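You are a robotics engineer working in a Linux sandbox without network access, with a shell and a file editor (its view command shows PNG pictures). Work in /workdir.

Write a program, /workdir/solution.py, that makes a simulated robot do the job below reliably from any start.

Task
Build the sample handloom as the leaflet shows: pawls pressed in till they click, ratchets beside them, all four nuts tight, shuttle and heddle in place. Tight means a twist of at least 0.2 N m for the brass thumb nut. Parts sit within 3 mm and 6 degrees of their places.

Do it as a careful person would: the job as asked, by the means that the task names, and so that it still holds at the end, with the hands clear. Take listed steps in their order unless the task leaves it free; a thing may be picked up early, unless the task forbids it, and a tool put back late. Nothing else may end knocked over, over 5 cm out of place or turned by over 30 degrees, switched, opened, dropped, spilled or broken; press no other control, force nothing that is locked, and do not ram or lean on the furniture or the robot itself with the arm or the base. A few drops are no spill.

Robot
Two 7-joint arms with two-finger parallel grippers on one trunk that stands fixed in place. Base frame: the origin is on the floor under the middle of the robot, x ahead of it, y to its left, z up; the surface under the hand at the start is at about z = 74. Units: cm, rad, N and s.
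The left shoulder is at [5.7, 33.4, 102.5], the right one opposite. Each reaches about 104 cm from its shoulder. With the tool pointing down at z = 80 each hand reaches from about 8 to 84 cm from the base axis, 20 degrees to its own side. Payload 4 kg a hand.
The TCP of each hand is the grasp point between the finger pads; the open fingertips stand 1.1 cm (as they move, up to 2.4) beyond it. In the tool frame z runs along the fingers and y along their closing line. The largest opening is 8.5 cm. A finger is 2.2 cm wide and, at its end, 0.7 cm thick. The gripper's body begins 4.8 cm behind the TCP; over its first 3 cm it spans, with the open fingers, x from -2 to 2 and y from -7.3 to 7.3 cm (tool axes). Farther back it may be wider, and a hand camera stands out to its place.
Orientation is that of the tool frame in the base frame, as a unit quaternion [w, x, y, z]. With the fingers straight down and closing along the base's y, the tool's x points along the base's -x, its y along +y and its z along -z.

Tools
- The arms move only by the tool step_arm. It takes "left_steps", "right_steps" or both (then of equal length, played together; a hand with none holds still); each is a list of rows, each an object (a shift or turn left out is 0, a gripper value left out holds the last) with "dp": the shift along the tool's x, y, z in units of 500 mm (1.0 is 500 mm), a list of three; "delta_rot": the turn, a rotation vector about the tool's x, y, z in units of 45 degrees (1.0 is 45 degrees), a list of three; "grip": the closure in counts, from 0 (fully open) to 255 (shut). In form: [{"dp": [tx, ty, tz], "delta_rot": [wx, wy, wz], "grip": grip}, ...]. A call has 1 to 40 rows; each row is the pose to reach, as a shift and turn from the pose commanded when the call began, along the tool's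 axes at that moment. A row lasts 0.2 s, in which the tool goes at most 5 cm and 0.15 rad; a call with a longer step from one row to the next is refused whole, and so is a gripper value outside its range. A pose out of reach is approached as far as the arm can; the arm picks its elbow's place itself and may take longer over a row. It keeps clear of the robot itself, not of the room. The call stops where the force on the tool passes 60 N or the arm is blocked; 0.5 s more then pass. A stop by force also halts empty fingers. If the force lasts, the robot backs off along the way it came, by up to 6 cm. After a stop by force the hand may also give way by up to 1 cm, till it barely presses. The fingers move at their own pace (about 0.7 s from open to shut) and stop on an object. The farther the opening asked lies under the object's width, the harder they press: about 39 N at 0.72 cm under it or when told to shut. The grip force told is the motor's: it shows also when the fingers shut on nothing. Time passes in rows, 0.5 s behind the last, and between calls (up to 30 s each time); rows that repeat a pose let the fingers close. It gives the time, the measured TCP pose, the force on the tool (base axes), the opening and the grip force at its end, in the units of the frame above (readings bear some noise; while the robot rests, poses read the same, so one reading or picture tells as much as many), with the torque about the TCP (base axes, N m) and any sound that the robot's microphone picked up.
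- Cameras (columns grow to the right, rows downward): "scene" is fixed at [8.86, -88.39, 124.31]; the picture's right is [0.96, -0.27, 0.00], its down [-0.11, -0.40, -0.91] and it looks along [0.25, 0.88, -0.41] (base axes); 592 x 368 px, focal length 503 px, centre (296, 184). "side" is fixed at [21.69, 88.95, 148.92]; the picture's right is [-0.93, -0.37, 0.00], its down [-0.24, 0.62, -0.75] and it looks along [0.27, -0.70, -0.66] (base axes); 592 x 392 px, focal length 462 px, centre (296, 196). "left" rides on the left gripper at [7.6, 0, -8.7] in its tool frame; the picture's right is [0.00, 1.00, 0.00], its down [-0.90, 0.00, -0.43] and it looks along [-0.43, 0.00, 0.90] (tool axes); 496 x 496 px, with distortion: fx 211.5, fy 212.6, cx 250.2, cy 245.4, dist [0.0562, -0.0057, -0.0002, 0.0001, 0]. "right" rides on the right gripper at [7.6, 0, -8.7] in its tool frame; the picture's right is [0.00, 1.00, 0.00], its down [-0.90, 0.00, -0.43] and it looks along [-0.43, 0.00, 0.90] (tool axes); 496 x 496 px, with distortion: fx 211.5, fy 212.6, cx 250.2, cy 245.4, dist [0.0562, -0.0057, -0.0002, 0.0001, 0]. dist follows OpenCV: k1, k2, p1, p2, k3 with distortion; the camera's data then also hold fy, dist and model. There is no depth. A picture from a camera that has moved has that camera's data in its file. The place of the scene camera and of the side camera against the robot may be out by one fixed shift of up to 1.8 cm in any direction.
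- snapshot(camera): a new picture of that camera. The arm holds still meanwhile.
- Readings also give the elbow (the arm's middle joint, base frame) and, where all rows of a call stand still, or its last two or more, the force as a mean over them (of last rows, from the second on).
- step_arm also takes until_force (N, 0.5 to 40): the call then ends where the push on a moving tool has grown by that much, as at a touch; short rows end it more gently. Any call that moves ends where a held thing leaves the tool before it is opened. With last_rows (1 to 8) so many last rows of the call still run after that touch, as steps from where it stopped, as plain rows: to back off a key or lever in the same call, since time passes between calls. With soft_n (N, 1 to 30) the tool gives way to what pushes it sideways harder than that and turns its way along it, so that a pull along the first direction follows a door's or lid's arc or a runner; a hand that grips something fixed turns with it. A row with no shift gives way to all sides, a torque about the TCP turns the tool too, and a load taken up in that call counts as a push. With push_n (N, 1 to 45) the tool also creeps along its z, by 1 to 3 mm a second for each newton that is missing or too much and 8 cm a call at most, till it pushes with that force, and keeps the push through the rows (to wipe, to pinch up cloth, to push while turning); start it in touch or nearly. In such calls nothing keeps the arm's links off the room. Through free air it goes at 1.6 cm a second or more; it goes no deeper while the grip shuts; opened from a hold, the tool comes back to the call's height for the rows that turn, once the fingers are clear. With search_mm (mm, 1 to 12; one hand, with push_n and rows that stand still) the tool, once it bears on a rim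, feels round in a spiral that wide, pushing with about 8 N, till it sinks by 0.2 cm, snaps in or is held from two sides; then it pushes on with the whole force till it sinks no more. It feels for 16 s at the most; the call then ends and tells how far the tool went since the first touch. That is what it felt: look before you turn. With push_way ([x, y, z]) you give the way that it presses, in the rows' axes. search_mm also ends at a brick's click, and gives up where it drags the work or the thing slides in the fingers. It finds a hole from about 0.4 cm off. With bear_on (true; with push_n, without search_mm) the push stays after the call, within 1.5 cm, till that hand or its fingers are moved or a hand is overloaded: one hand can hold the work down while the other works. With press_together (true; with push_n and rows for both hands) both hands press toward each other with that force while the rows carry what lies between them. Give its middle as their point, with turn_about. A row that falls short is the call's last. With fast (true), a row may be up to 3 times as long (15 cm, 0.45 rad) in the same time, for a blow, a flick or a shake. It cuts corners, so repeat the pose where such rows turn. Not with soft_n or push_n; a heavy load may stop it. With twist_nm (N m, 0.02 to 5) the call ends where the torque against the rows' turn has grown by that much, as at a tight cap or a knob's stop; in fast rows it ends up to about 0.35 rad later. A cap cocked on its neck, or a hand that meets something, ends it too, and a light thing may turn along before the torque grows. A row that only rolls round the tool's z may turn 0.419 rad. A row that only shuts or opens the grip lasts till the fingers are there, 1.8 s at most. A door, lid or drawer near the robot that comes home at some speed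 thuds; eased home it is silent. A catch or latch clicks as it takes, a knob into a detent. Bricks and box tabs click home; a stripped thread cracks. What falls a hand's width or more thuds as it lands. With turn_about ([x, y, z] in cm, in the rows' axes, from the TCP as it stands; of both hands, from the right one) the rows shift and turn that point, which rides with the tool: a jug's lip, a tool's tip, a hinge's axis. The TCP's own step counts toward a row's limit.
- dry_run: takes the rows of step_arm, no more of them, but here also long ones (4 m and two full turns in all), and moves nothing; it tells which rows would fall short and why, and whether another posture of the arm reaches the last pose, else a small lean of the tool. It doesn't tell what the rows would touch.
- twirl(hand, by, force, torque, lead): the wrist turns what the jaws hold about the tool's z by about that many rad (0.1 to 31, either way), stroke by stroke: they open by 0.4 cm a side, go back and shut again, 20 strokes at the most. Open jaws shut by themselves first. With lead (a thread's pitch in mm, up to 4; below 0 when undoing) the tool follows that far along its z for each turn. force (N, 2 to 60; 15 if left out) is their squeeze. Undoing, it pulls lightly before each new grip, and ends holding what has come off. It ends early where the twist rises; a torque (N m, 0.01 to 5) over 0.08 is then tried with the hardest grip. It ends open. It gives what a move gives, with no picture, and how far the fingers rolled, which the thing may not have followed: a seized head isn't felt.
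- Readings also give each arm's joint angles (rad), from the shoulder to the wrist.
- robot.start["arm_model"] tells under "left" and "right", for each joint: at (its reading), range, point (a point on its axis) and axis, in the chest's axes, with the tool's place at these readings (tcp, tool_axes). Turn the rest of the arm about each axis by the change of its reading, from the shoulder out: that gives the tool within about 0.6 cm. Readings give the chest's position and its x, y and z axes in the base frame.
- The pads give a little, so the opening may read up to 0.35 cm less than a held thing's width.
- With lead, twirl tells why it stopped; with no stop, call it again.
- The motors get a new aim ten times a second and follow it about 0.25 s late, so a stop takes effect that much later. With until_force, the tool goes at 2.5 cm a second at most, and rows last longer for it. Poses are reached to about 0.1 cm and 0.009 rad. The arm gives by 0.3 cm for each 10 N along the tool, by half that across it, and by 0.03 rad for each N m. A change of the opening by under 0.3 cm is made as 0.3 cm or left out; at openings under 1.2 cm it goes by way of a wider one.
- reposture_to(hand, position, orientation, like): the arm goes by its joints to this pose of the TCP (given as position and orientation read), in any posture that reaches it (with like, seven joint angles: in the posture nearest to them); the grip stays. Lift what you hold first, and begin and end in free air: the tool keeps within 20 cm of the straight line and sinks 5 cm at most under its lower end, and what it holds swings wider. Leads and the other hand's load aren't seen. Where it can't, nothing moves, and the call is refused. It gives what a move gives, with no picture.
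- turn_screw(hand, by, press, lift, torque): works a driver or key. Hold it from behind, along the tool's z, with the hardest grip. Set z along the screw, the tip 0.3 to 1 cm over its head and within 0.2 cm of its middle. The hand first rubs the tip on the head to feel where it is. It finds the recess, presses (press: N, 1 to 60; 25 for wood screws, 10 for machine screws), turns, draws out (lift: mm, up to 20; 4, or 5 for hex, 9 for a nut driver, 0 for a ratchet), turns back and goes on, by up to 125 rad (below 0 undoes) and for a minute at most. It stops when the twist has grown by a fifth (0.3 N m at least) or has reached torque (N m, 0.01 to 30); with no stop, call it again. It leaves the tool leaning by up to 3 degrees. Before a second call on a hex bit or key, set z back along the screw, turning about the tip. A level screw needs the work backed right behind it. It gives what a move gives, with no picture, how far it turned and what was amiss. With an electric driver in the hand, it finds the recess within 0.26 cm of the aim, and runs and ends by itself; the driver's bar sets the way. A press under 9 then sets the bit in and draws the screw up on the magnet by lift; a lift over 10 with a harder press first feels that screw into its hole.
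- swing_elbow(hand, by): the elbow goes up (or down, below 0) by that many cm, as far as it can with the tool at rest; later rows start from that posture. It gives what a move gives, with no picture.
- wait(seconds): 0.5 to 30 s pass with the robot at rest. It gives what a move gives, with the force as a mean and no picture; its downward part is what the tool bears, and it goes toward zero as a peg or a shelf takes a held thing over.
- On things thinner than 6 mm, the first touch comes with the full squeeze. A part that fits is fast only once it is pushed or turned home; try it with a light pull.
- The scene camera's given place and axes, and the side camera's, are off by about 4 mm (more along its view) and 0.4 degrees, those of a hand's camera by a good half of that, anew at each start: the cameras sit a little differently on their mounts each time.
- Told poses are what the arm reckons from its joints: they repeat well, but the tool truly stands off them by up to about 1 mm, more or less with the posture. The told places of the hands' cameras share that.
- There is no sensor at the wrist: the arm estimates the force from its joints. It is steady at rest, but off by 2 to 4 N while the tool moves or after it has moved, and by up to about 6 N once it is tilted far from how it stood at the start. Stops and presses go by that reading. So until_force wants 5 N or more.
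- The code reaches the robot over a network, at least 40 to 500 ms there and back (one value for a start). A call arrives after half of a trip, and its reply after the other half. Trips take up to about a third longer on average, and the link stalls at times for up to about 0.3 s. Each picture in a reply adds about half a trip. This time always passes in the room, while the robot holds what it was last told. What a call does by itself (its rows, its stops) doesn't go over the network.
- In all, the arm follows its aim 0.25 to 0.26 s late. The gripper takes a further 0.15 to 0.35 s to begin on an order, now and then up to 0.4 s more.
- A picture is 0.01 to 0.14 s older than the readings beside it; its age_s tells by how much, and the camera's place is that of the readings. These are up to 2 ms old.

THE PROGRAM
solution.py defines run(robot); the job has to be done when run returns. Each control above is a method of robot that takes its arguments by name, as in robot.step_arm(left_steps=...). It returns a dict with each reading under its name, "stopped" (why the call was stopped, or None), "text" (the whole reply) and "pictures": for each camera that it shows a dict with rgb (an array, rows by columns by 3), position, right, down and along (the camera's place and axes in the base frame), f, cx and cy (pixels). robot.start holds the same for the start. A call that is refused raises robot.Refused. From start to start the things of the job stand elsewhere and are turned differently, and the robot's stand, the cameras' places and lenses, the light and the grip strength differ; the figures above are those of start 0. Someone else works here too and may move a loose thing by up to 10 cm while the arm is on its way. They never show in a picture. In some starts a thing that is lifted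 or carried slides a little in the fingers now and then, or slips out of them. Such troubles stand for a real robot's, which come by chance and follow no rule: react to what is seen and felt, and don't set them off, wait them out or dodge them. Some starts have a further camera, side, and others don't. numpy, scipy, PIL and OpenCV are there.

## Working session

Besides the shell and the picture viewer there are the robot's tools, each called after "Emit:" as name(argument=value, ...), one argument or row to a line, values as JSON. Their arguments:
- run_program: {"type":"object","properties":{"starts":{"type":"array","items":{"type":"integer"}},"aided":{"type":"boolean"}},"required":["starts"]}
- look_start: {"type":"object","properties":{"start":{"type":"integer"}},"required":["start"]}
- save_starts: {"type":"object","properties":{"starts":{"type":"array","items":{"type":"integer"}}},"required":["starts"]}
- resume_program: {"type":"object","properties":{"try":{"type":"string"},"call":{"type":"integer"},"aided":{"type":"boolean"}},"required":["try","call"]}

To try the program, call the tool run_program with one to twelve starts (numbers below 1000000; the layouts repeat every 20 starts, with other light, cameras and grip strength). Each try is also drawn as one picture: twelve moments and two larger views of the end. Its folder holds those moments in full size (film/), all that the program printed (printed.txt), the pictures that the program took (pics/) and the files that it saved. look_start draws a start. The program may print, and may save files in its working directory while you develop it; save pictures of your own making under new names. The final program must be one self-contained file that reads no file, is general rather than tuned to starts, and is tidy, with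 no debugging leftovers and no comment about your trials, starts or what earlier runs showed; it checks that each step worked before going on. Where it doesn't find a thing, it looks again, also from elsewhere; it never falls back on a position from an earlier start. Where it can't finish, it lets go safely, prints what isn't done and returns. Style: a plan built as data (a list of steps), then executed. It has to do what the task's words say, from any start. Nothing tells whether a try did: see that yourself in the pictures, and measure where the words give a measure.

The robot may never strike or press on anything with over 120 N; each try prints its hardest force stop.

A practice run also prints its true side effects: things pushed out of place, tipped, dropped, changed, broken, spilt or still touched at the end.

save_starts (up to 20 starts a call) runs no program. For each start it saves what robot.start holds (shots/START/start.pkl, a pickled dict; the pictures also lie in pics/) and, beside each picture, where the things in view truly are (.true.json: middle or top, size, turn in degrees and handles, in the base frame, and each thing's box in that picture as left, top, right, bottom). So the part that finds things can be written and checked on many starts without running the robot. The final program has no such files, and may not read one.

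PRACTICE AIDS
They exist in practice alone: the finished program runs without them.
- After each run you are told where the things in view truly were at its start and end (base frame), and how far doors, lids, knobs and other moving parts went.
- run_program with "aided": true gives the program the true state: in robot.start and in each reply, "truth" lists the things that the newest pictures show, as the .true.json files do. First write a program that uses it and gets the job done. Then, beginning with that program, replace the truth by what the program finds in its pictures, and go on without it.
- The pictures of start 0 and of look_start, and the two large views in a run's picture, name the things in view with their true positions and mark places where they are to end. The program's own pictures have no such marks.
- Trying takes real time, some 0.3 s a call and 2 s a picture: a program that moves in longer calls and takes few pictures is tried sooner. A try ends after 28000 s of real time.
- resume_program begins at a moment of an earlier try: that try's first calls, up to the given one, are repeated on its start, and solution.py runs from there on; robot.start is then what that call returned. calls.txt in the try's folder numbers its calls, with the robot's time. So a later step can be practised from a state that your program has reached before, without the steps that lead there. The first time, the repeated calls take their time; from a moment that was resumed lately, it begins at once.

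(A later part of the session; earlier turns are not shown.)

```bash
cd /workdir; sed -n 290,545p src/i_build.py; cat dev/devlib.py dev/log.py dev/mk.sh dev/res.sh dev/final.sh dev/sub.py
```

```text
        if not hand.clicked:
            tool = frame(top[:3, 3] + finger_tip(0) * Z, hand.pose[:3, 1], -Z)
            self.travel(hand, shift(0, 0, 2.5) @ tool, 0)
            hand.move(shift(0, 0, -0.3) @ tool, 0.3, until_force=8)
            for force in (35, 45):
                if not hand.clicked:
                    hand.press(force)
            hand.move(shift(0, 0, STANDOFF) @ hand.pose, 1.5)
            hand.grip(3)
            DBG('  clicked', hand.clicked)  #dbg
        return hand.clicked

    def tighten(self, step):
        """Runs a nut down its thread till it is tight on its block."""
        hand, nut = self.holder, self.holder.pose @ self.held.pose
        if norm((nut - hand.pose)[:2, 3]) > 0.12 or tilt_of(-hand.pose[:3, 2]) > 1.5:
            hand.grip(self.held.width + LET_GO)
            hand.move(frame(nut[:3, 3] + Z * (finger_tip(self.held.width) - 0.3), hand.pose[:3, 1], -Z))
        self.held, start, rolled = None, hand.pose[2, 3], 0
        for _ in range(4):
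            reply = hand.call("twirl", by=25, lead=THREAD_PITCH, torque=NUT_TORQUE)
            rolled += reply["fingers rolled"]
            DBG('  twirled', start - hand.pose[2, 3], ypr(hand.pose), hand.force, brief(reply))  #dbg
            if "rose to the torque" in reply["text"] and rolled > 25:
                break
        hand.move(shift(0, 0, STANDOFF) @ hand.pose, 1.5)
        return "rose to the torque" in reply["text"]

    def confirm(self, hand, step, seat):
        """Checks by the camera that a part lies in its seat. Where it does not, it counts as loose again."""
        kind, views = step.kind, [hand.look()]
        for _ in range(3):
            self.refit_base(views, kind.shape.solids.moved(self.base @ seat))
            goal, others = self.base @ seat, self.solids()
            fit = fit_pose(views, kind.shape, goal, others, leeway(1.5, 0.1), (5, 4, 3, 2, 2))
            distance, angle = gap(kind.tidied(goal), kind.tidied(fit.pose))
            DBG('  confirm', ypr(inv(goal) @ fit.pose), fit.support, fit.count)  #dbg
            if fit.support > 0.45 and distance < 0.25 and (angle < 4.5 or kind is NUTS):
                return
            views.append(self.look_at(hand, goal[:3, 3], 22, apart_from=[view.eye for view in views], slant=25))
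        self.loose.append(Part(kind, fit.pose, handled=True))
        raise Trouble(f"the {step.name} is not in its place")

    # -- the steps

    def choose(self, part, step):
        """The move to the seat, or one to the felt where that is much the easier. Tells which it is."""
        planner, seat = Planner(self, part), self.base @ step.seat
        if not planner.can_take():
            return Move(NEVER), False
        if part.kind is not step.kind:
            return planner.out_of_the_way(), False
        direct, detour = planner.to_seat(seat), 12 if part.handled else 2.5
        if direct.hand is None or direct.cost > detour + 1.5:
            aside = planner.to_felt(seat)
            if aside.hand is not None and (direct.hand is None or aside.cost + detour < direct.cost):
                aside.cost += detour
                return aside, False
        return direct, True

    def attempt(self, step, part):
        """Takes one part on by one move. Returns whether it is then in its seat."""
        move, views = self.choose(part, step)[0], None
        hand = move.hand or self.nearest_hand(part.pose[:3, 3])
        while views is None:
            views = self.examine(hand, part, None if move.hand is None else move.start @ move.approach)
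            if views is None:
                return False
            move, direct = self.choose(part, step)
            if move.hand is None:
                raise Trouble(f"no hand can take the {part.kind.name} as it lies")
            if move.hand is not hand:
                self.call_on(move.hand)
                hand, views = move.hand, None
        DBG('move', step.name, hand.name, direct, move.cost, ypr(move.start @ move.approach), ypr(move.end @ move.grasp.tool), move.grasp.hold.point, move.opening)  #dbg
        self.trying = hand, move.start @ move.approach
        self.take(part, move, views)
        self.trying = hand, move.end @ move.grasp.tool
        if not direct:
            self.set_down(move.end)
            return False
        seat, hand.clicked = inv(self.base) @ move.end, False
        self.put_in(step, seat)
        home = step.finish(self, step) if step.finish else self.let_go()
        self.confirm(hand, step, seat)
        self.built.append(Part(step.kind, seat))
        if not home:
            raise Unfinished(f"the {step.name} is in its place, but did not go home")
        return True

    def next_part(self, step):
        """The easiest part for the step or, where they are all hemmed in, one that stands in the way."""
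        if not any(part.kind is step.kind for part in self.loose):
            self.seek([step.kind], self.nearest_hand(self.base[:3, 3]), (self.base @ step.seat)[:3, 3])
        parts = [part for part in self.loose if part.kind is step.kind]
        costs = [self.choose(part, step)[0].cost + 2 * part.troubles - 3 * part.handled for part in parts]
        if min(costs) > 15:
            for part, other in itertools.product(parts, self.loose):
                if (other.kind.small and other.kind is not step.kind and gap(part.pose, other.pose)[0] < 14
                        and not Planner(self, part).can_take() and Planner(self, part, other).can_take()
                        and self.choose(other, step)[0].hand is not None):
                    return other
        return parts[np.argmin(costs)]

    def install(self, step):
        part = None
        for _ in range(9):
            try:
                part = self.next_part(step)
                if self.attempt(step, part):
                    return
            except Trouble as trouble:
                print(f"{step.name}: {trouble}")
                self.recover(step, part, trouble)
        raise Unfinished(f"the {step.name} could not be put in")

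    def recover(self, step, part, trouble):
        """Empties the hand and takes it clear, so that the step can begin again."""
        hand = self.working[0]
        if self.trying is not None and not isinstance(trouble, Slipped):
            self.failed.append(self.trying)
        self.trying = None
        if part in self.loose:
            part.troubles += 1
        if self.held is not None:
            self.put_aside(self.base @ step.seat)
        else:
            hand.move(hand.pose @ shift(0, 0, -2), 1.5)
        if self.built or "loom" in str(trouble):
            self.find_loom()

    def put_aside(self, seat):
        """Sets the held part down on free felt, or notes where it has fallen."""
        hand = self.holder
        for _ in range(3):
            part = Part(self.held.kind, hand.pose @ self.held.pose)
            try:
                self.still_held()
                planner = Planner(self, part)
                ends, costs = planner.resting_places(seat[:3, 3], [(np.eye(4), 0)])
                tools = ends.reshape(-1, 4, 4) @ inv(self.held.pose)
                costs = costs + leaning(tools, 30, 62) + turning(tools, hand.pose)
                index = planner.easiest(hand, tools, costs, (self.held.width + LET_GO,), 2.5, 40)[1]
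                if index is None:
                    raise Unfinished(f"there is no room to put down the {part.kind.name}")
                self.trying = hand, tools[index]
                self.set_down(ends[index])
                return
            except Slipped:
                self.held = None
                hand.move(shift(0, 0, 3) @ hand.pose, opening=5)
                self.seek([part.kind], hand, part.pose[:3, 3])
                return
            except Trouble:
                self.failed.append(self.trying)
        raise Unfinished(f"the {part.kind.name} cannot be put down")

    def draw_base_near(self):
        """Slides the base a little where a stud is out of an upright hand's easy reach."""
        studs = apply(self.base, [(s * STUD_X, t * STUD_Y, 0) for s in SIDES for t in SIDES])
        part = Part(BASES, self.base)
        things = self.solids(with_loom=False)
        things = things[things.halves[:, :2].min(1) < 15]

        def cost(step):
            reach = max(min(norm((stud + step - hand.arm.shoulder)[:2]) for hand in self.hands) for stud in studs)
            blocked = things.room(apply(shift(step) @ self.base, BASE.skin)) < 0.45
            return max(reach, 69) + 0.15 * norm(step) + NEVER * blocked

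        steps = [np.array((x, y, 0)) for x in np.arange(-3.3, 0.1, 0.3) for y in np.arange(-3, 3.1, 0.5) if np.hypot(x, y) < 4]
        step = min(steps, key=cost)
        if cost(np.zeros(3)) < 70.3 or cost(step) > cost(np.zeros(3)):
            return
        base, self.base = self.base, None
        move = Planner(self, part).best_move(np.array([shift(step) @ base]), most=40)
        self.base = base
        DBG('shift base', step, cost(step), move.cost)  #dbg
        if move.hand is None:
            raise Unfinished("the base is too far off")
        hand, tool = move.hand, move.start @ move.approach
        self.call_on(hand)
        self.travel(hand, tool @ shift(0, 0, -STANDOFF), move.opening)
        self.refit_base([hand.look()], Solids())
        hand.move(self.base @ move.grasp.tool, 0.6, until_force=9)
        hand.grip(0)
        if abs(hand.opening - move.grasp.hold.width) < 0.35:
            before = hand.pose
            hand.move(shift(step) @ hand.pose, 0.4, until_force=20)
            self.base = shift((hand.pose - before)[:3, 3] * (1, 1, 0)) @ self.base
        hand.grip(move.grasp.hold.width + LET_GO)
        hand.move(hand.pose @ shift(0, 0, -STANDOFF), 1.5)
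        self.refit_base([hand.look()], Solids())

    def stand_clear(self):
        """Lets go of what is held, as low as it can, and takes both hands away."""
        if self.held is not None:
            self.holder.move(at_height(self.holder.pose, TABLE_Z + 2), 0.5, until_force=7)
            self.let_go()
        for hand in self.working:
            self.rest(hand)


def squared(pose, hold):
    """A part's pose in the tool's frame once the pads have centred and squared it."""
    axis = pose[:3, :3] @ hold.axis
    out = spin(np.cross(axis, Y * np.sign(axis[1]))) @ pose
    pinched = apply(inv(pose), (0, 0, finger_tip(hold.width) - 0.7))
    pinched += hold.axis * (hold.axis @ (hold.point - pinched))
    out[:3, 3] = apply(pose, pinched) * (1, 0, 1) - out[:3, :3] @ pinched
    return out


# ---------------------------------------------------------------- the leaflet

THREAD_PITCH, NUT_TORQUE = 1.0, 0.3
ENDS, FLANKS = {"back": 1, "front": -1}, {"left": 1, "right": -1}


def facing(s):
    return turn(Z, 0 if s > 0 else 180)


PLAN = [
    *(Step(f"{end} pawl", PAWLS, shift(s * SOCKET_X, SOCKET_Y, 1.9), 0.2, Builder.press_home) for end, s in ENDS.items()),
    *(Step(f"{flank} cheek", CHEEKS, shift(0, t * STUD_Y, 2.5)) for flank, t in FLANKS.items()),
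    Step("warp beam", WARP_BEAMS, shift(AXLE_X, 0, 4.72)),
    Step("cloth beam", CLOTH_BEAMS, shift(-AXLE_X, 0, 4.72)),
    *(Step(f"{end} {flank} bearing block", BEARINGS, shift(s * (STUD_X + 1.8), t * STUD_Y, 5.7) @ facing(s))
      for flank, t in FLANKS.items() for end, s in ENDS.items()),
    *(Step(f"{end} {flank} nut", NUTS, shift(s * STUD_X, t * STUD_Y, 7.2), 0.65, Builder.tighten)
      for flank, t in FLANKS.items() for end, s in ENDS.items()),
    *(Step(f"{flank} heddle block", POSTS, shift(0, t * STUD_Y, 6.4) @ facing(t)) for flank, t in FLANKS.items()),
    Step("shuttle", SHUTTLES, shift(SHUTTLE_X, 0, 4.65)),
    Step("heddle", HEDDLES, shift(0, 0, 10.2)),
]


def run(robot):
    builder, to_do = Builder(robot), list(PLAN)
    try:
        builder.survey()
        builder.draw_base_near()
        while to_do:
            builder.install(to_do[0])
            print(f"{to_do.pop(0).name}: done")
            DBG('time', builder.working[0].reply['time_s'], 'cpu', time.process_time())  #dbg
    except (Trouble, Unfinished, robot.Refused) as reason:
        print(f"Stopped: {reason}. Not done: {', '.join(step.name for step in to_do)}.")
    try:
        builder.stand_clear()
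    except (Trouble, robot.Refused) as reason:
        print(f"The hands are not clear: {reason}.")


import pickle, time
np.set_printoptions(precision=2,suppress=True,linewidth=170)
def ypr(T): return np.r_[T[:3,3],Rotation.from_matrix(T[:3,:3]).as_euler('ZYX',degrees=True)].round(2)
def brief(rep):
    skip=('left_','right_','chest','left joints','right joints')
    return ' | '.join(l for l in rep['text'].split('\n') if not l.startswith(skip))
def keep(view,name,**kw):
    pickle.dump(dict(rgb=cv2.imencode('.png',view.rgb)[1],told=view.told,mount=view.mount.copy(),blockers=(view.blockers.poses,view.blockers.halves,view.blockers.is_rod),**kw),open(name+'.pkl','wb'))
def down(x,y,z,yaw=0): return shift(x,y,z)@turn(Z,yaw)@DOWN
def fmt(a):
    if isinstance(a,(float,np.floating)): return '%.2f'%a
    if isinstance(a,np.ndarray): return '['+' '.join(('%.2f'%x).rstrip('0').rstrip('.') for x in np.ravel(a)+0.0)+']'
    if isinstance(a,tuple): return '('+' '.join(fmt(x) for x in a)+')'
    return str(a)
import builtins
def DBG(*a): builtins.print(*[fmt(x) for x in a],file=open('log.txt','a'))
def print(*a):
    DBG(*a)
    if not (str(a[0]).endswith(': done') or str(a[0]).startswith(('   ','=='))): builtins.print(*a,flush=True)
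_n=[0,0]
_look=Hand.look
def look(s):
    v=_look(s);_n[0]+=1;keep(v,'v%03d'%_n[0],tool=s.pose,hand=s.name);print('    [v%03d c%d]'%(_n[0],_n[1]));return v
Hand.look=look
class Counted:
    def __init__(s,r): s.r=r;s.start=r.start;s.Refused=r.Refused
    def __getattr__(s,k):
        f=getattr(s.r,k)
        def g(**a):
            _n[1]+=1;rep=f(**a)
            if 'heard' in rep['text'] or rep.get('stopped') and not ('until_force' in a or 'push_n' in a or k=='twirl') or 'short' in rep['text']: print('    !c%d'%_n[1],k,brief(rep)[:260])
            return rep
        return g
_K={k.name:k for k in (BASES,PAWLS,CHEEKS,CLOTH_BEAMS,WARP_BEAMS,BEARINGS,NUTS,POSTS,SHUTTLES,HEDDLES)}
def _dump(b,i):
    P=lambda L:[(p.kind.name,p.pose,p.handled,p.troubles) for p in L]
    pickle.dump(dict(i=i,n=list(_n),tray=b.tray,base=b.base,loose=P(b.loose),built=P(b.built),working=[h.name for h in b.working],
        failed=[(h.name,T) for h,T in b.failed],hands=[dict(mount=h.mount,offsets=h.offsets,bias=h.bias,arm=h.arm.__dict__,reply={k:v for k,v in h.reply.items() if k not in('pictures','arm_model','truth')}) for h in b.hands]),open('state%02d.pkl'%i,'wb'))
    print('== state%02d at call %d'%(i,_n[1]))
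def _restore(b,d):
    P=lambda L:[Part(_K[n],T,h,t) for n,T,h,t in L];H={h.name:h for h in b.hands}
    b.tray,b.base,b.loose,b.built=d['tray'],d['base'],P(d['loose']),P(d['built']);b.working=[H[n] for n in d['working']];b.failed=[(H[n],T) for n,T in d['failed']]
    for h,e in zip(b.hands,d['hands']): h.mount,h.offsets,h.bias=e['mount'],e['offsets'],e['bias'];h.arm.__dict__.update(e['arm']);h.read(e['reply'])
_install=Builder.install
def install(s,step):
    _dump(s,PLAN.index(step) if step in PLAN else 99);return _install(s,step)
Builder.install=install
_run=run
RESUME=None
def run(robot):
    if RESUME:
        d=pickle.load(open(RESUME,'rb'));_n[:]=d['n'];c=Counted(robot);c.start=pickle.load(open('/workdir/shots/0/start.pkl','rb'))
        Builder.survey=lambda s:_restore(s,d);Builder.draw_base_near=lambda s:None;del PLAN[:d['i']]
        i0=d['i'];Builder.install=lambda s,step:(_dump(s,i0+PLAN.index(step)),_install(s,step))[1]
        return _run(c)
    _run(Counted(robot))
#!/bin/bash
# mk.sh experiment.py : library + dev helpers + experiment -> solution.py
cd /workdir; cat src/[a-y]_*.py dev/devlib.py "$@" > solution.py; python3 -m py_compile solution.py
#!/bin/bash
# res.sh RUN NN : build a solution.py that resumes from runs/RUN/stateNN.pkl
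cd /workdir; echo "RESUME='/workdir/runs/$1/state$2.pkl'" > /tmp/res.py; dev/mk.sh dev/log.py /tmp/res.py $3; grep "== state$2" runs/$1/log.txt
#!/bin/bash
cd /workdir; cat src/[a-y]_*.py | grep -v '#dbg$' > solution.py; python3 -m py_compile solution.py
def sub(f,a,b):
    f='/workdir/src/'+f;s=open(f).read(); assert s.count(a)==1,(f,s.count(a),a); open(f,'w').write(s.replace(a,b))
```

```bash
cd /workdir; cat dev/dbg.py dev/ins.py; cat dev/t_sim.py; ls runs/018_start21 | head -30; ls runs/018_start21 | wc -l
```

```text
import glob as _g, pickle, sys, os, time
for _f in sorted(_g.glob('/workdir/src/[a-y]_*.py')): exec(compile(open(_f).read(),_f,'exec'))
np.set_printoptions(precision=3,suppress=True,linewidth=170)
CAMT=frame([7.6,0,-8.7],[-0.9022,0,-0.4313],[-0.4313,0,0.9022])
def oldview(f,mount=None,opening=8.52):
    pic=pickle.load(open(f+'.pkl','rb'))['pic']; v=View(pic,mount)
    v.blockers=(gripper(opening)).moved(v.told@inv(CAMT)); v.name=f.split('/')[-1]; return v
def draw(view,items,others=Solids(),sc=3,crop=True,size=None,reach=2):
    im=cv2.resize(view.rgb[...,::-1],None,fx=sc,fy=sc,interpolation=cv2.INTER_CUBIC); allp=[]
    for shape,T in items:
        e=match_edges(view,shape,T,others,reach); allp.append(view.project(apply(T,shape.skin)))
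        for p,m,s in zip(e.pixels,e.misses,e.strengths):
            c=(0,255,0) if s*np.exp(-0.5*(m/0.8)**2)>0.5 else (255,255,0)
            cv2.circle(im,tuple(np.round(((p+0.5)*sc-0.5)*16).astype(int)),14,c,-1,cv2.LINE_AA,4)
    if crop and allp:
        a=np.concatenate(allp); lo=np.clip(a.min(0)-12,0,480);hi=np.clip(a.max(0)+12,16,496)
        im=im[int(lo[1]*sc):int(hi[1]*sc),int(lo[0]*sc):int(hi[0]*sc)]
    im=cv2.rotate(im,cv2.ROTATE_180)
    if size:
        k=size/max(im.shape[:2]); im=cv2.resize(im,None,fx=k,fy=k,interpolation=cv2.INTER_AREA if k<1 else cv2.INTER_CUBIC)
    return im
def sheet(name,ims,W=1800):
    rows=[];cur=[]
    for im in ims:
        im=im[:,:W]
        if sum(i.shape[1] for i in cur)+im.shape[1]>W: rows.append(cur);cur=[]
        cur.append(im)
    rows.append(cur);out=[]
    for r in rows:
        h=max(i.shape[0] for i in r); a=np.hstack([cv2.copyMakeBorder(i,0,h-len(i),0,0,0) for i in r]); out.append(a)
    w=max(a.shape[1] for a in out)
    cv2.imwrite('/workdir/v/'+name+'.png',np.vstack([cv2.copyMakeBorder(a,0,0,0,w-a.shape[1],0) for a in out]))
def lines(views,shape,T,others=Solids(),reach=3,minn=8,thr=0.05):
    "per straight model edge: how far it should move (part frame)"
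    G={}
    for v in views:
        e=match_edges(v,shape,T,others,reach); P=apply(inv(T),e.points);S=e.slopes@T[:3,:3]
        for p,s,m,w in zip(P,S,e.misses,e.strengths):
            a=np.argmin(abs(s)); 
            if abs(s[a])>0.02*norm(s) or w<0.5 or (shape.solids.is_rod.any() and shape.solids[shape.solids.is_rod].distance(p)[0]<0.01): continue
            k=('xyz'[a],)+tuple(np.round(np.delete(p,a),2)+0.0); G.setdefault(k,[]).append((*np.delete(s,a),m))
    for k in sorted(G):
        A=np.array(G[k])
        if len(A)<minn: continue
        w=np.ones(len(A))
        for _ in range(10):
            N=(A[:,:2].T*w)@A[:,:2]+np.eye(2)*20;x=np.linalg.solve(N,(A[:,:2].T*w)@A[:,2]);r=A[:,2]-A[:,:2]@x;w=1/(1+(r/0.5)**2)
        if (abs(x)>thr).any(): print(k[0],np.array(k[1:]),'->',(np.array(k[1:])+x).round(2),'n',len(A),'sd',np.sqrt(np.diag(inv(N))).round(2),'r %.2f'%np.median(abs(r)))
def ypr(T): return np.r_[T[:3,3],Rotation.from_matrix(T[:3,:3]).as_euler('ZYX',degrees=True)].round(2)
PIC=dict(f=211.5,fy=212.6,cx=250.2,cy=245.4,dist=(0.0562,-0.0057))
def load(f):
    d=pickle.load(open(f if f.endswith('.pkl') else f+'.pkl','rb')); T=d['told']
    v=View(dict(PIC,rgb=cv2.imdecode(d['rgb'],1),position=T[:3,3],down=T[:3,1],along=T[:3,2]),d['mount'],Solids(*d['blockers'])); v.d=d; return v
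def raw(v,sc=1.2,c=None,r=None):
    im=v.rgb[...,::-1]
    if c is not None:
        u=np.round(v.project(np.array(c,float))).astype(int); im=cv2.copyMakeBorder(im,r,r,r,r,0)[u[1]:u[1]+2*r,u[0]:u[0]+2*r]
    return cv2.rotate(cv2.resize(im,None,fx=sc,fy=sc,interpolation=cv2.INTER_CUBIC),cv2.ROTATE_180)
def ortho(view,o,u,v,nu,nv,S=40,g=1):
    a=(np.arange(int(nu*S))+0.5)/S-nu/2;b=nv/2-(np.arange(int(nv*S))+0.5)/S
    A,B=np.meshgrid(a,b);W=np.array(o,float)+A[...,None]*np.array(u,float)+B[...,None]*np.array(v,float)
    uv=view.project(W).astype(np.float32)
    im=cv2.remap(view.rgb,uv[...,0],uv[...,1],cv2.INTER_CUBIC)[...,::-1].copy()
    ks=[k for k in range(-int(nu/2),int(nu/2)+1) if k%g==0];js=[k for k in range(-int(nv/2),int(nv/2)+1) if k%g==0]
    for k in ks:
        x=int((k+nu/2)*S); cv2.putText(im,str(k),(x-6,12),0,0.35,(0,255,255),1)
        for j in js: y=int((nv/2-j)*S); im[max(y-1,0):y+1,max(x-1,0):x+1]=(0,255,0)
    for j in js: cv2.putText(im,str(j),(2,int((nv/2-j)*S)+4),0,0.35,(0,255,255),1)
    return im
def DBG(*a): pass
class Fake:
    def __init__(s,k): s.start=pickle.load(open(f'/workdir/shots/{k}/start.pkl','rb'))
import sys,re,glob,os
for d in sorted(glob.glob('/workdir/runs/%s*'%sys.argv[1])):
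    f=d+'/log.txt' if os.path.exists(d+'/log.txt') else d+'/printed.txt'
    cur=None
    for l in open(f):
        l=l.rstrip()
        if l.startswith('move'): cur=d[-2:]+' '+re.sub(r' (True|False).*','',l[5:])+(' *' if 'False' in l else '')
        elif cur and re.match(r'  (lowered|searched|confirm)',l):
            v=re.search(r'\[(.*?)\]',l).group(1).split();cur+=' |'+l[2]+' '+' '.join(v[:3])+(' s'+l.split(']')[1].split()[0] if l[2]=='c' else '')
        elif cur and l.endswith('done') or cur and ': ' in l[:40] and not l.startswith(' '):
            if len(sys.argv)<3 or re.search(sys.argv[2],cur): print(cur,'' if l.endswith('done') else '!! '+l[:70])
            cur=None
exec(open('/workdir/dev/dbg.py').read());exec(open('/workdir/dev/gt.py').read());exec(open('/workdir/dev/fake.py').read())
def brief(r): return ''
KN={'bearing':BEARINGS,'post':POSTS,'cheek':CHEEKS,'nut':NUTS,'pawl':PAWLS,'heddle':HEDDLES,'shuttle':SHUTTLES,'cloth':CLOTH_BEAMS,'warp':WARP_BEAMS,'green':CLOTH_BEAMS,'cream':WARP_BEAMS}
def fit_pose(views,shape,guess,*a,**k): return Fit(guess,0.8,100)
def rate_pose(views,shape,T,*a): return Fit(T,0.8,100)
def settle(kind,views,g,*a): return Fit(g[0],0.8,100)
def fit_mount(v,s,T,*a): return T
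class S2(Sim):
    def gripped(s,n,w):
        s.h[n]['w']=w if w>0 or not s.want else s.want
    want=0
    def step_arm(s,**k):
        r=Sim.step_arm(s,**k)
        if 'push_n' in k: r['text']='heard: snap'
        return r
    def twirl(s,hand,**k):
        s.t+=160;r=s.reply();r['text']='rose to the torque';r['fingers rolled']=38;return r
Builder.lower=lambda s,pose,f:s.holder.move(s.tool_for(pose),0.3)
V='-v' in sys.argv
for k in [int(a) for a in sys.argv[1:] if a!='-v'] or range(20):
    t0=time.process_time();R=S2(k);G=gt(k)
    C=np.mean([T[:3,3] for n,_,T,_ in G if n=='pawl'],0)+(17,9.8,0);B=shift(C[0],C[1],BASE_Z)
    P=[]
    for n,sh,T,tl in G:
        if any(m==n and norm(T[:3,3]-U[:3,3])<0.5 for m,U in P): continue
        if n=='post' and tl>60: T=T@turn(X,90)
        P.append((n,T))
    nuts=[T for n,T in P if n=='nut'];rng=np.random.default_rng(k)
    while sum(n=='nut' for n,_ in P)<4:
        T=shift(C[0]+rng.uniform(-18,10),C[1]+rng.uniform(-43,-38),75.6)
        if all(norm(T[:3,3]-U[:3,3])>3.5 for n,U in P): P.append(('nut',T))
    def hunt(wanted,views,region,solids):
        if wanted[0] is BASES: return [(BASES,Fit(B,0.8,100))]
        return [(KN[n],Fit(T,0.8,100)) for n,T in P if KN[n] in wanted]
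    log=[]
    def DBG(*a):
        if a[0]=='move':
            log.append('%s:%s%s%.1f'%(''.join(w[0] for w in a[1].split()),a[2][0].upper(),'' if a[3] else '*',a[4]))
            if V: print(a)
        if a[0]=='shift base': log.append('shift%s %.1f'%(a[1][:2].round(1),a[2]));R.want=5.5
    _take=Builder.__dict__.get('_take',Builder.take);Builder._take=_take
    def take(s,part,move,views): R.want=move.grasp.hold.width;return _take(s,part,move,views)
    Builder.take=take
    import io,contextlib;o=io.StringIO()
    with contextlib.redirect_stdout(sys.stdout if V else o): run(R)
    print(k,C[:2].round(1),'t%.0f cpu%.0f'%(R.t,time.process_time()-t0),R.n,' '.join(log),[l for l in o.getvalue().split('\n') if l and not l.endswith('done')][:4],flush=True)
calls.txt
film
film.png
pics
printed.txt
solution.py
state00.pkl
state01.pkl
state02.pkl
state03.pkl
state04.pkl
state05.pkl
state06.pkl
state07.pkl
state08.pkl
state09.pkl
state10.pkl
state11.pkl
state12.pkl
state13.pkl
state14.pkl
state15.pkl
state16.pkl
state17.pkl
v001.pkl
v002.pkl
v003.pkl
v004.pkl
v005.pkl
v006.pkl
218
```

```bash
cd /workdir; grep -v '^    \[v' runs/018_start21/printed.txt | cut -c1-190 | head -230
```

```text
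calibrated right [44.52 -2.6 76.43 0.07 0 0.03] [-0.1 -0.01 -0.19 0.06 0.24 0.02] 0.83
found cloth beam [39.72 -31.47 77.16 90.04 0 0.04] 0.77
found warp beam [39.7 -23.8 77.2 89.99 0 -0.02] 0.77
found shuttle [44.55 -38.39 76.17 89.99 -0.01 0.01] 0.71
found pawl [27.56 -15.43 77.99 1.97 -0.01 -0.01] 0.76
found pawl [27.54 -9.43 77.97 -4.59 0 0] 0.73
found thumb nut [32.82 -49.18 75.28 0 0 0] 0.56
found thumb nut [60.49 -46.67 75.19 -5.92 90 0] 0.61
found thumb nut [49 -44.86 75.54 0 0.47 0.14] 0.75
found thumb nut [38.99 -48.18 75.54 0 0 0] 0.80
calibrated left [44.44 -2.64 76.54 0.1 0.02 0.03] [-0.13 -0.06 -0.28 0.13 -0.05 0.13] 0.75
found heddle [44.48 25.52 79.17 -89.97 0.01 -0.03] 0.73
found cheek [43.79 16.23 77.31 1.82 0.04 0.01] 0.80
found cheek [44.51 20.23 77.28 -179.94 -0.03 0.02] 0.80
found bearing block [32.21 36.62 75.46 70.93 0.01 0] 0.78
found bearing block [26.18 30.16 75.49 -37.95 -0.01 0.01] 0.70
found bearing block [27.35 20.84 75.5 -166.36 0.01 0] 0.69
found heddle block [61.09 30.85 76.73 101.45 -0.01 0] 0.70
found bearing block [45.39 29.92 75.45 169.53 0 0.01] 0.79
found heddle block [54.68 33.69 77.65 127.36 0 -0.02] 0.69
== state00 at call 56
examined pawl [27.75 -9.43 77.84 -1.82 -4.47 0.66] 0.83 2
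move back pawl left True 0.17 [27.49 -9.46 81.08 -91.77 0.66 -175.53] [51.59 -16.74 81.55 -89.93 0 180] (0 0 1.70) 2.60
  take left [27.57 -9.42 77.91 -92.07 0.53 1.64] by [0 -0.17 0.08 -0.29 -0.16 -2.83] 0.79 0.70 40
  held 1.22 [0.02 0 -0.02 0 0.01 0]
  in hand ([0 0 0 0 0 0] 0.49) ([-0.86 0 0.5 0 23.12 0] 0.86) 23
back pawl: the pawl has slid too far in the fingers
  in hand ([0 0 0 0 0 0] 0.83) ([-0.04 0 0.03 0 0.63 0] 0.83) 28
  set down [44.52 -2.6 77.8 -89.93 0 0] -0.23
examined pawl [44.56 -2.81 77.8 -92.22 0 0] 0.86 2
move back pawl right True 0.07 [44.56 -2.81 81.04 87.78 0 180] [51.59 -16.74 81.55 90.07 0 -180] (0 0 1.70) 2.60
  take right [44.57 -2.81 77.75 88.09 0 0] by [0 -0.01 -0.05 0.31 0 0] 0.85 0.81 51
  held 1.22 [0.05 0 0.01 0 -0.24 0]
  in hand ([0 0 0 0 -0.01 -0.01] 0.65) ([0 0 0.03 0 -0.54 0] 0.66) 21
  base [44.76 -2.77 76.4 0.8] by [0.24 -0.16 0.73] 0.76 256
  lowered [-0.03 0 0.94 0.01 0.09 0.16] [-0.8 -0.3 -0.5]
  searched [-0.03 0.05 0.07 0.01 -0.32 0.56] time_s: 175.0 | the right tool went since the first touch: [-0.06, -0.05, -0.92] | stopped in row 3 (right hand): it sank and bears again, or is 
    !c100 step_arm time_s: 176.7 | heard: snap
  clicked True [-0.01 0.02 -0.09 89.93 -0.24 0.48]
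  base [44.71 -2.75 76.4 0.79] by [-0.05 0.01 -0.01] 0.73 235
  confirm [0.04 0 -0.05 -0.24 0.45 0.07] 0.84 40
back pawl: done
time 179.70 cpu 23.04
== state01 at call 103
examined pawl [27.47 -15.34 77.9 -2.23 0 0] 0.76 2
move front pawl right True 0.52 [27.47 -15.34 81.15 87.77 0 -180] [37.85 -17 81.55 90.79 0 180] (0 0 1.70) 2.60
  take right [27.48 -15.35 77.95 88.78 0 0] by [-0.01 -0.01 0.05 1.01 0 0] 0.78 0.79 40
  held 1.22 [0.05 0 -0.02 0 -0.24 0]
  in hand ([0 0 0 0 0 0] 0.07) ([0.21 0 0.28 0 -15.8 0] 0.56) 21
front pawl: the pawl has slid too far in the fingers
  in hand ([0 0 0 0 -0.01 0] 0.66) ([0 0 0 0 -0.01 0] 0.66) 9
  set down [44.52 -4.6 77.8 90.07 0 0] -0.16
  base [46.41 -2.17 76.4 1.46] by [1.7 0.56 0.67] 0.84 1398
examined pawl [44.41 -4.59 77.67 93.83 0 0.01] 0.81 2
move front pawl left True 0.07 [44.41 -4.59 80.92 -86.17 0 179.99] [39.71 -16.5 81.55 -88.54 0 -180] (0 0 1.70) 2.60
  take left [44.42 -4.59 77.64 -86.95 0 -0.01] by [0 0.01 -0.02 -0.78 0 0] 0.84 0.88 47
  held 1.22 [-0.01 0 0.08 0 -0.24 0]
  in hand ([0 0 0 0 -0.01 0] 0.73) ([-0.18 0 0.23 0 0.36 0] 0.80) 23
  base [47.16 -2.95 76.4 2.59] by [0.73 -0.79 1.13] 0.23 260
front pawl: the loom is not where it was
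  in hand ([0 0 0 0 -0.01 0] 0.78) ([-0.16 0 0.21 0 0.31 0] 0.84) 23
  set down [46.02 -2.6 77.8 -89.93 0 0] -0.16
  base [47.17 -2.95 76.4 3.65] by [0.74 -0.8 2.19] 0.38 1441
  base [47.41 -2.98 76.4 5.84] by [0 0 0] 0.83 1433
examined pawl [46.09 -2.68 77.7 -90.26 -0.01 0.01] 0.86 2
move front pawl right True 0.09 [46.09 -2.68 80.95 89.74 0.01 179.99] [41.82 -17.77 81.55 95.84 0 -180] (0 0 1.70) 2.60
  take right [46.09 -2.69 77.7 90.04 0.01 -0.01] by [-0.01 0 0.01 0.3 0 0] 0.86 0.82 48
  held 1.22 [-0.03 0 -0.05 0 -0.15 0]
  in hand ([0 0 0 0 0 0.01] 0.60) ([-0.12 0 0.16 0 0.19 0] 0.62) 21
  base [47.41 -2.97 76.4 5.7] by [0 0 -0.14] 0.71 277
  lowered [-0.01 -0.02 0.88 -0.11 -0.15 0.01] [-1.4 -0.1 -1.2]
  searched [-0.09 -0.03 -0.02 -0.11 -0.3 -0.16] time_s: 324.6 | the right tool went since the first touch: [-0.05, -0.09, -0.01]
    !c181 step_arm time_s: 326.3 | heard: snap
  clicked True [0.05 -0.06 -0.13 89.98 -0.3 -0.16]
  base [47.43 -3 76.4 5.73] by [0.01 -0.03 0.02] 0.70 263
  confirm [0.02 0 -0.02 0.11 -0.14 0.52] 0.73 38
front pawl: done
time 329.30 cpu 27.58
== state02 at call 184
examined cheek [43.93 16.77 77.19 2.5 0.13 178.21] 0.72 2
left cheek: no hand can take the cheek as it lies
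  base [47.45 -3.06 76.4 5.77] by [0.02 -0.06 0.04] 0.83 1618
examined cheek [44.25 20.82 76.92 -179.22 3.31 -178.85] 0.68 2
left cheek: no hand can take the cheek as it lies
  base [47.45 -3.05 76.4 5.76] by [0 0.01 -0.01] 0.85 1656
examined cheek [43.65 16.76 77.37 2.5 0.03 179.97] 0.65 2
left cheek: no hand can take the cheek as it lies
  base [47.43 -3.06 76.4 5.78] by [-0.02 -0.01 0.02] 0.83 1208
examined cheek [44.48 16.8 77.27 2.55 -0.09 179.77] 0.67 2
left cheek: no hand can take the cheek as it lies
  base [47.43 -3.06 76.4 5.78] by [-0.01 0 0] 0.83 1207
examined cheek [45.21 16.85 77.27 2.5 -0.04 0.01] 0.86 2
move left cheek left True 0.13 [45.21 16.85 79.8 2.5 -0.04 -179.99] [46.27 8.38 81.43 5.78 0 -180] (0 0 1.50) 3.40
  take left [45.21 16.84 77.26 2.46 -0.05 0.01] by [0 -0.01 -0.01 -0.03 0 0] 0.85 0.84 208
  held 2.01 [-0.06 0 0.01 0 0.19 0]
  in hand ([0 0 0 0.07 0.01 0.01] 0.72) ([0 0 0 0.07 0.01 0.01] 0.72) 140
  base [47.44 -3.16 76.4 5.76] by [0 -0.09 -0.02] 0.75 282
  lowered [0.05 -0.03 6.36 0.02 -0.17 0.11] [1 0.9 -0.6]
  searched [-0.05 -0.03 -0.05 -0.09 -0.41 0.33] time_s: 600.2 | the left tool went since the first touch: [-0.12, 0.01, -6.41] | stopped in row 3 (left hand): it sank and bears again, or is 
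  base [47.42 -3.1 76.4 5.81] by [-0.01 0.06 0.05] 0.70 241
  confirm [-0.04 -0.08 -0.02 -0.01 -0.12 0.19] 0.73 198
left cheek: done
time 602.80 cpu 143.15
== state03 at call 268
examined cheek [44.24 20.74 77.32 -179.21 -0.22 -178.63] 0.70 2
right cheek: no hand can take the cheek as it lies
  base [47.43 -3.09 76.4 5.85] by [0.01 0.01 0.04] 0.76 1796
examined cheek [45.13 20.84 77.28 -179.22 0.04 -179.92] 0.69 2
right cheek: no hand can take the cheek as it lies
  base [47.42 -3.1 76.4 5.84] by [-0.01 -0.01 -0.01] 0.77 1796
examined cheek [45.87 20.87 77.28 -179.23 0.04 -0.04] 0.85 2
move right cheek left True 2.73 [45.87 20.56 80.89 0.77 -0.04 -169.96] [48.59 -14.54 82.53 5.84 0 -180] (0 0 1.50) 3.40
  take left [45.87 20.84 77.24 0.74 -0.05 0.04] by [-0.01 -0.03 -0.04 -0.03 0 0] 0.80 0.77 264
  held 2.13 [0.07 0 0.05 0 -0.21 -0.05]
  in hand ([0 0 0 0.03 0.01 -0.01] 0.57) ([-0.04 0 0.19 0 -0.01 -0.01] 0.74) 162
  base [47.45 -3.14 76.4 5.89] by [0.02 -0.04 0.05] 0.81 434
  lowered [0.05 -0.06 7.87 -0.39 0.37 0.09] [0.7 0.9 -1.8]
  searched [-0.14 0.03 -0.11 0.31 1.17 0.13] time_s: 711.5 | the left tool went since the first touch: [-0.11, 0.13, -7.94]
  base [47.45 -3.1 76.4 5.86] by [0 0.04 -0.03] 0.74 340
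  confirm [-0.07 -0.01 -0.07 0.32 -0.15 0.33] 0.78 200
right cheek: done
time 714.10 cpu 146.17
== state04 at call 323
examined warp beam [41.53 -23.23 77.16 90.74 0 -0.05] 0.80 2
move warp beam right True 0.63 [43.53 -23.46 78.61 -179.26 0.05 170] [57.6 -4.06 82.59 95.86 0 180] (0 -2 0) 4.45
  take right [41.54 -23.24 77.17 -89.26 10 -179.95] by [0.01 -0.01 -0.01 0.01 0 0] 0.78 0.75 162
  held 3.08 [0 0 -0.05 0 0 -0.04]
  in hand ([-0.02 0 0 0.05 0 0] 0.77) ([-0.07 0 -0.03 0.02 0.4 0] 0.81) 80
  base [47.42 -3.08 76.4 5.82] by [-0.02 0.02 -0.04] 0.70 333
  lowered [-0.02 0.05 -0.55 -0.04 0.14 -0.53] [0.6 -0.6 1.4]
  searched [0.07 -0.29 0.17 0.03 -0.2 2.41] time_s: 756.6 | the right tool went since the first touch: [-0.07, -0.29, -0.62] | stopped in row 3 (right hand): it sank and bears again, or is h
  base [47.44 -3.07 76.4 5.78] by [0.01 0.01 -0.04] 0.71 454
  confirm [0.07 0 0.06 -0.22 0 0.54] 0.72 157
warp beam: done
time 759.10 cpu 147.87
== state05 at call 346
examined cloth beam [41.59 -30.92 77.22 90.78 0 0.01] 0.80 2
move cloth beam right True 0.44 [43.59 -30.9 78.69 -179.22 -0.01 -180] [37.69 -6.07 82.59 95.78 0 180] (0 -2 0) 4.45
  take right [41.61 -30.94 77.21 -89.26 0 179.99] by [0.02 -0.02 0.01 0.04 0 0] 0.79 0.78 164
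  held 3.04 [0 0.03 0 0 0 -0.13]
  in hand ([-0.02 0 0 -0.05 0 0] 0.77) ([-0.04 -0.01 0.1 -0.02 0.86 0] 0.82) 82
  base [47.4 -3.05 76.4 5.9] by [-0.03 0.03 0.11] 0.70 372
  lowered [0.04 0.01 0 0 -0.32 0.05] [0.5 -0.6 0.8]
  base [47.43 -2.98 76.39 5.76] by [0.04 0.06 -0.14] 0.69 492
  confirm [0.04 -0.06 0 -0.24 0 -0.37] 0.78 161
cloth beam: done
time 790.50 cpu 149.32
== state06 at call 367
examined bearing block [33.4 37.11 75.39 71.75 0 0] 0.83 2
move back left bearing block left True 1.07 [32.93 35.69 77.48 -108.25 0 -180] [53.74 9.21 84.18 -174.24 0 180] (-1.50 0 0) 3.40
  take left [33.4 37.12 75.41 71.74 0 0] by [0 -0.01 0.02 -0.01 0 0] 0.82 0.78 66
  held 2.01 [0.01 0 0.02 0 -0.09 0]
  in hand ([0 0 0 -0.01 0 0] 0.59) ([-0.03 0 -0.24 0 2.68 0] 0.74) 47
  base [47.46 -3.1 76.39 5.82] by [0.02 -0.12 0.06] 0.72 444
  lowered [-0.04 -0.01 3.07 -0.09 -0.04 -0.25] [-0.3 2.2 1.4]
  searched [-0.24 0.05 0.41 -0.2 -1.17 -0.64] time_s: 828.7 | the left tool went since the first touch: [-0.24, 0.05, -2.68] | stopped in row 3 (left hand): it sank and bears again, or is he
  searched [-0.16 -0.35 0.21 1.06 -0.96 -0.21] time_s: 846.0 | the left tool went since the first touch: [0.14, -0.41, -0.17]
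  base [47.23 -3.24 76.39 4.33] by [-0.25 -0.12 -1.5] 0.68 388
  confirm [-0.1 -0.03 -0.05 1.12 -0.53 0.05] 0.54 64
back left bearing block: done
time 849.40 cpu 153.31
== state07 at call 390
examined bearing block [27.93 21.01 75.58 14.21 0 0] 0.57 2
examined bearing block [28.75 21.25 75.45 -165.51 0 0] 0.75 3
move front left bearing block left True 2.96 [30.28 21.33 77.86 -165.51 0 170] [38.88 7.66 84.53 -175.67 0 180] (-1.50 0 0) 3.40
  take left [28.75 21.24 75.43 -165.5 0.01 0] by [0 0.01 -0.03 0.01 0 0] 0.77 0.75 72
  held 2.05 [0 0 0.04 0 0.01 0.05]
  in hand ([0 0 0 -0.01 0 0] 0.55) ([0 0 -0.07 0 0.21 0] 0.57) 56
  base [47.22 -3.22 76.39 4.34] by [0 0.03 0.02] 0.69 643
  lowered [0.1 0.03 2.85 0.02 -0.23 0.27] [0.4 0.2 1.1]
  searched [-0.13 0 0.32 -0.09 0.04 -0.64] time_s: 892.5 | the left tool went since the first touch: [0.1, -0.04, -1.28] | stopped in row 3 (left hand): it sank and bears again, or is held f
  searched [-0.23 -0.03 -0.25 0.24 1.87 -0.68] time_s: 905.5 | the left tool went since the first touch: [-0.03, 0.01, -0.48] | stopped in row 3 (left hand): it sank and bears again, or is h
  base [47.33 -3.18 76.39 4.12] by [0.11 0.03 -0.22] 0.64 623
  confirm [-0.03 0.04 0.03 0.47 0.23 0.02] 0.59 66
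front left bearing block: done
time 908.20 cpu 156.81
== state08 at call 418
examined bearing block [27.41 30.56 75.39 -37.19 0 0] 0.79 2
move back right bearing block left True 5.81 [27.71 30.96 77.28 -127.19 -15 180] [57.1 -13.5 83.98 -85.88 -15 180] (0 0 0) 7.20
  take left [27.41 30.56 75.4 -37.12 0 0] by [0 0 0.01 0.07 0 0] 0.75 0.63 62
  held 5.81 [0 0.06 -0.01 0 0 0.43]
  in hand ([0.02 0 0 -0.01 0 0] 0.38) ([-0.06 0 0.27 0 -0.84 0] 0.77) 66
  base [47.37 -3.15 76.39 4.12] by [0.04 0.03 0] 0.71 563
  lowered [0 0 2.45 -0.03 0 0.24] [0.7 0.6 -0.3]
  searched [-0.17 0.05 0.93 -0.25 0.4 -0.33] time_s: 960.2 | the left tool went since the first touch: [-0.17, 0.06, -1.53] | stopped in row 3 (left hand): it sank and bears again, or is hel
  searched [-0.44 0.2 -0.4 -0.85 0.01 -0.98] time_s: 967.6 | the left tool went since the first touch: [-0.33, 0.14, -0.04] | stopped in row 3 (left hand): it sank and bears again, or is hel
  base [47.22 -2.98 76.39 3.06] by [-0.14 0.19 -1.06] 0.61 553
  confirm [-0.05 0.02 -0.05 0.34 -0.35 -0.74] 0.71 71
back right bearing block: done
time 971.90 cpu 172.70
== state09 at call 443
examined bearing block [46.04 30 74.09 -4.52 -15.81 -19.41] 0.72 2
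front right bearing block: no hand can take the bearing block as it lies
  base [47.06 -2.95 76.39 3.32] by [-0.16 0.03 0.26] 0.73 2670
examined bearing block [45.94 30.18 74.26 -4.84 -16.12 -16.97] 0.67 2
front right bearing block: no hand can take the bearing block as it lies
  base [47.1 -2.95 76.39 3.38] by [0.03 -0.01 0.06] 0.72 2669
examined bearing block [46.88 29.99 74.24 -4.85 -17.45 -18.7] 0.68 2
front right bearing block: no hand can take the bearing block as it lies
  base [47.08 -2.96 76.39 3.35] by [-0.01 -0.01 -0.03] 0.72 2662
examined bearing block [46.65 30.54 75.45 170.49 1.53 2.82] 0.71 2
move front right bearing block left True 3.15 [46.62 30.63 77.05 -99.58 -2.82 -178.47] [38.77 -14.97 83.7 -86.65 0 -180] (0 0 0) 7.20
  take left [46.65 30.56 75.44 170.27 0.4 1.67] by [0 -0.02 -0.01 -0.17 -1.14 -1.15] 0.59 0.36 81
  held 5.81 [0 -0.02 -0.02 0 0 -0.11]
  in hand ([0.01 0 0 0.01 0 -0.01] 0.39) ([-0.15 0 0.41 0 -3.58 0] 0.72) 66
  base [47.09 -3 76.39 3.32] by [0 -0.03 -0.03] 0.65 766
  lowered [-0.02 -0.08 2.36 0.02 0.29 0.13] [0.6 0.3 0.2]
  searched [-0.1 -0.21 -0.42 0.17 0.06 -0.28] time_s: 1117.3 | the left tool went since the first touch: [0.08, 0.14, -2.82] | stopped in row 3 (left hand): it sank and bears again, or is he
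  base [47.08 -3.03 76.39 3.27] by [-0.01 -0.03 -0.05] 0.64 697
  confirm [-0.07 0.04 -0.04 0.58 0.18 -1.1] 0.74 78
front right bearing block: done
time 1119.90 cpu 189.81
== state10 at call 512
examined thumb nut [38.85 -47.01 75.71 -109.88 52.08 0] 0.29 2
examined thumb nut [39.72 -47.69 75.44 108.77 19.76 0] 0.29 3
found thumb nut [41.15 -47.61 75.51 0 0 0] 0.76
move back left nut right True 0.05 [41.15 -47.61 77.62 120 0 180] [53.61 8.86 85.7 123.27 0 180] (0 0 0) 3.96
  take right [41.15 -47.62 75.51 -60 0 -180] by [0 0 0 0 0 0] 0.78 0.80 56
  held 2.70 [-0.06 0 -0.11 0 -0.06 0]
  in hand ([0 0 0 0 0 0] 0.60) ([-0.14 0 0.48 0 -7.65 0] 0.65) 47
  base [47.13 -2.97 76.39 3.33] by [0.06 0.06 0.07] 0.71 719
  lowered [-0.02 0.02 -0.55 0.05 -0.1 -0.16] [0.1 0.7 -0.4]
  twirled 0.25 [53.66 8.88 85.89 -126.77 0.15 179.18] [-1.3 0.8 0.4] time_s: 1228.7 | fingers rolled: 16.93 | strokes: 6
  twirled 0.40 [53.68 8.97 85.74 -137.44 0.68 -179.86] [-0.2 0.7 -1.1] time_s: 1288.6 | fingers rolled: 12.741 | strokes: 5
  twirled 0.46 [53.63 8.91 85.68 -12.63 -0.63 -179.47] [-0.3 1.2 0.1] time_s: 1341.9 | fingers rolled: 8.098 | strokes: 5 | stopped: the twist at the wrist rose to the torque asked for
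  base [47.17 -2.96 76.39 3.31] by [0.04 0.01 -0.03] 0.68 571
  confirm [0.02 0 -0.02 0 -0.64 -0.4] 0.74 71
back left nut: done
time 1343.20 cpu 193.62
== state11 at call 537
```

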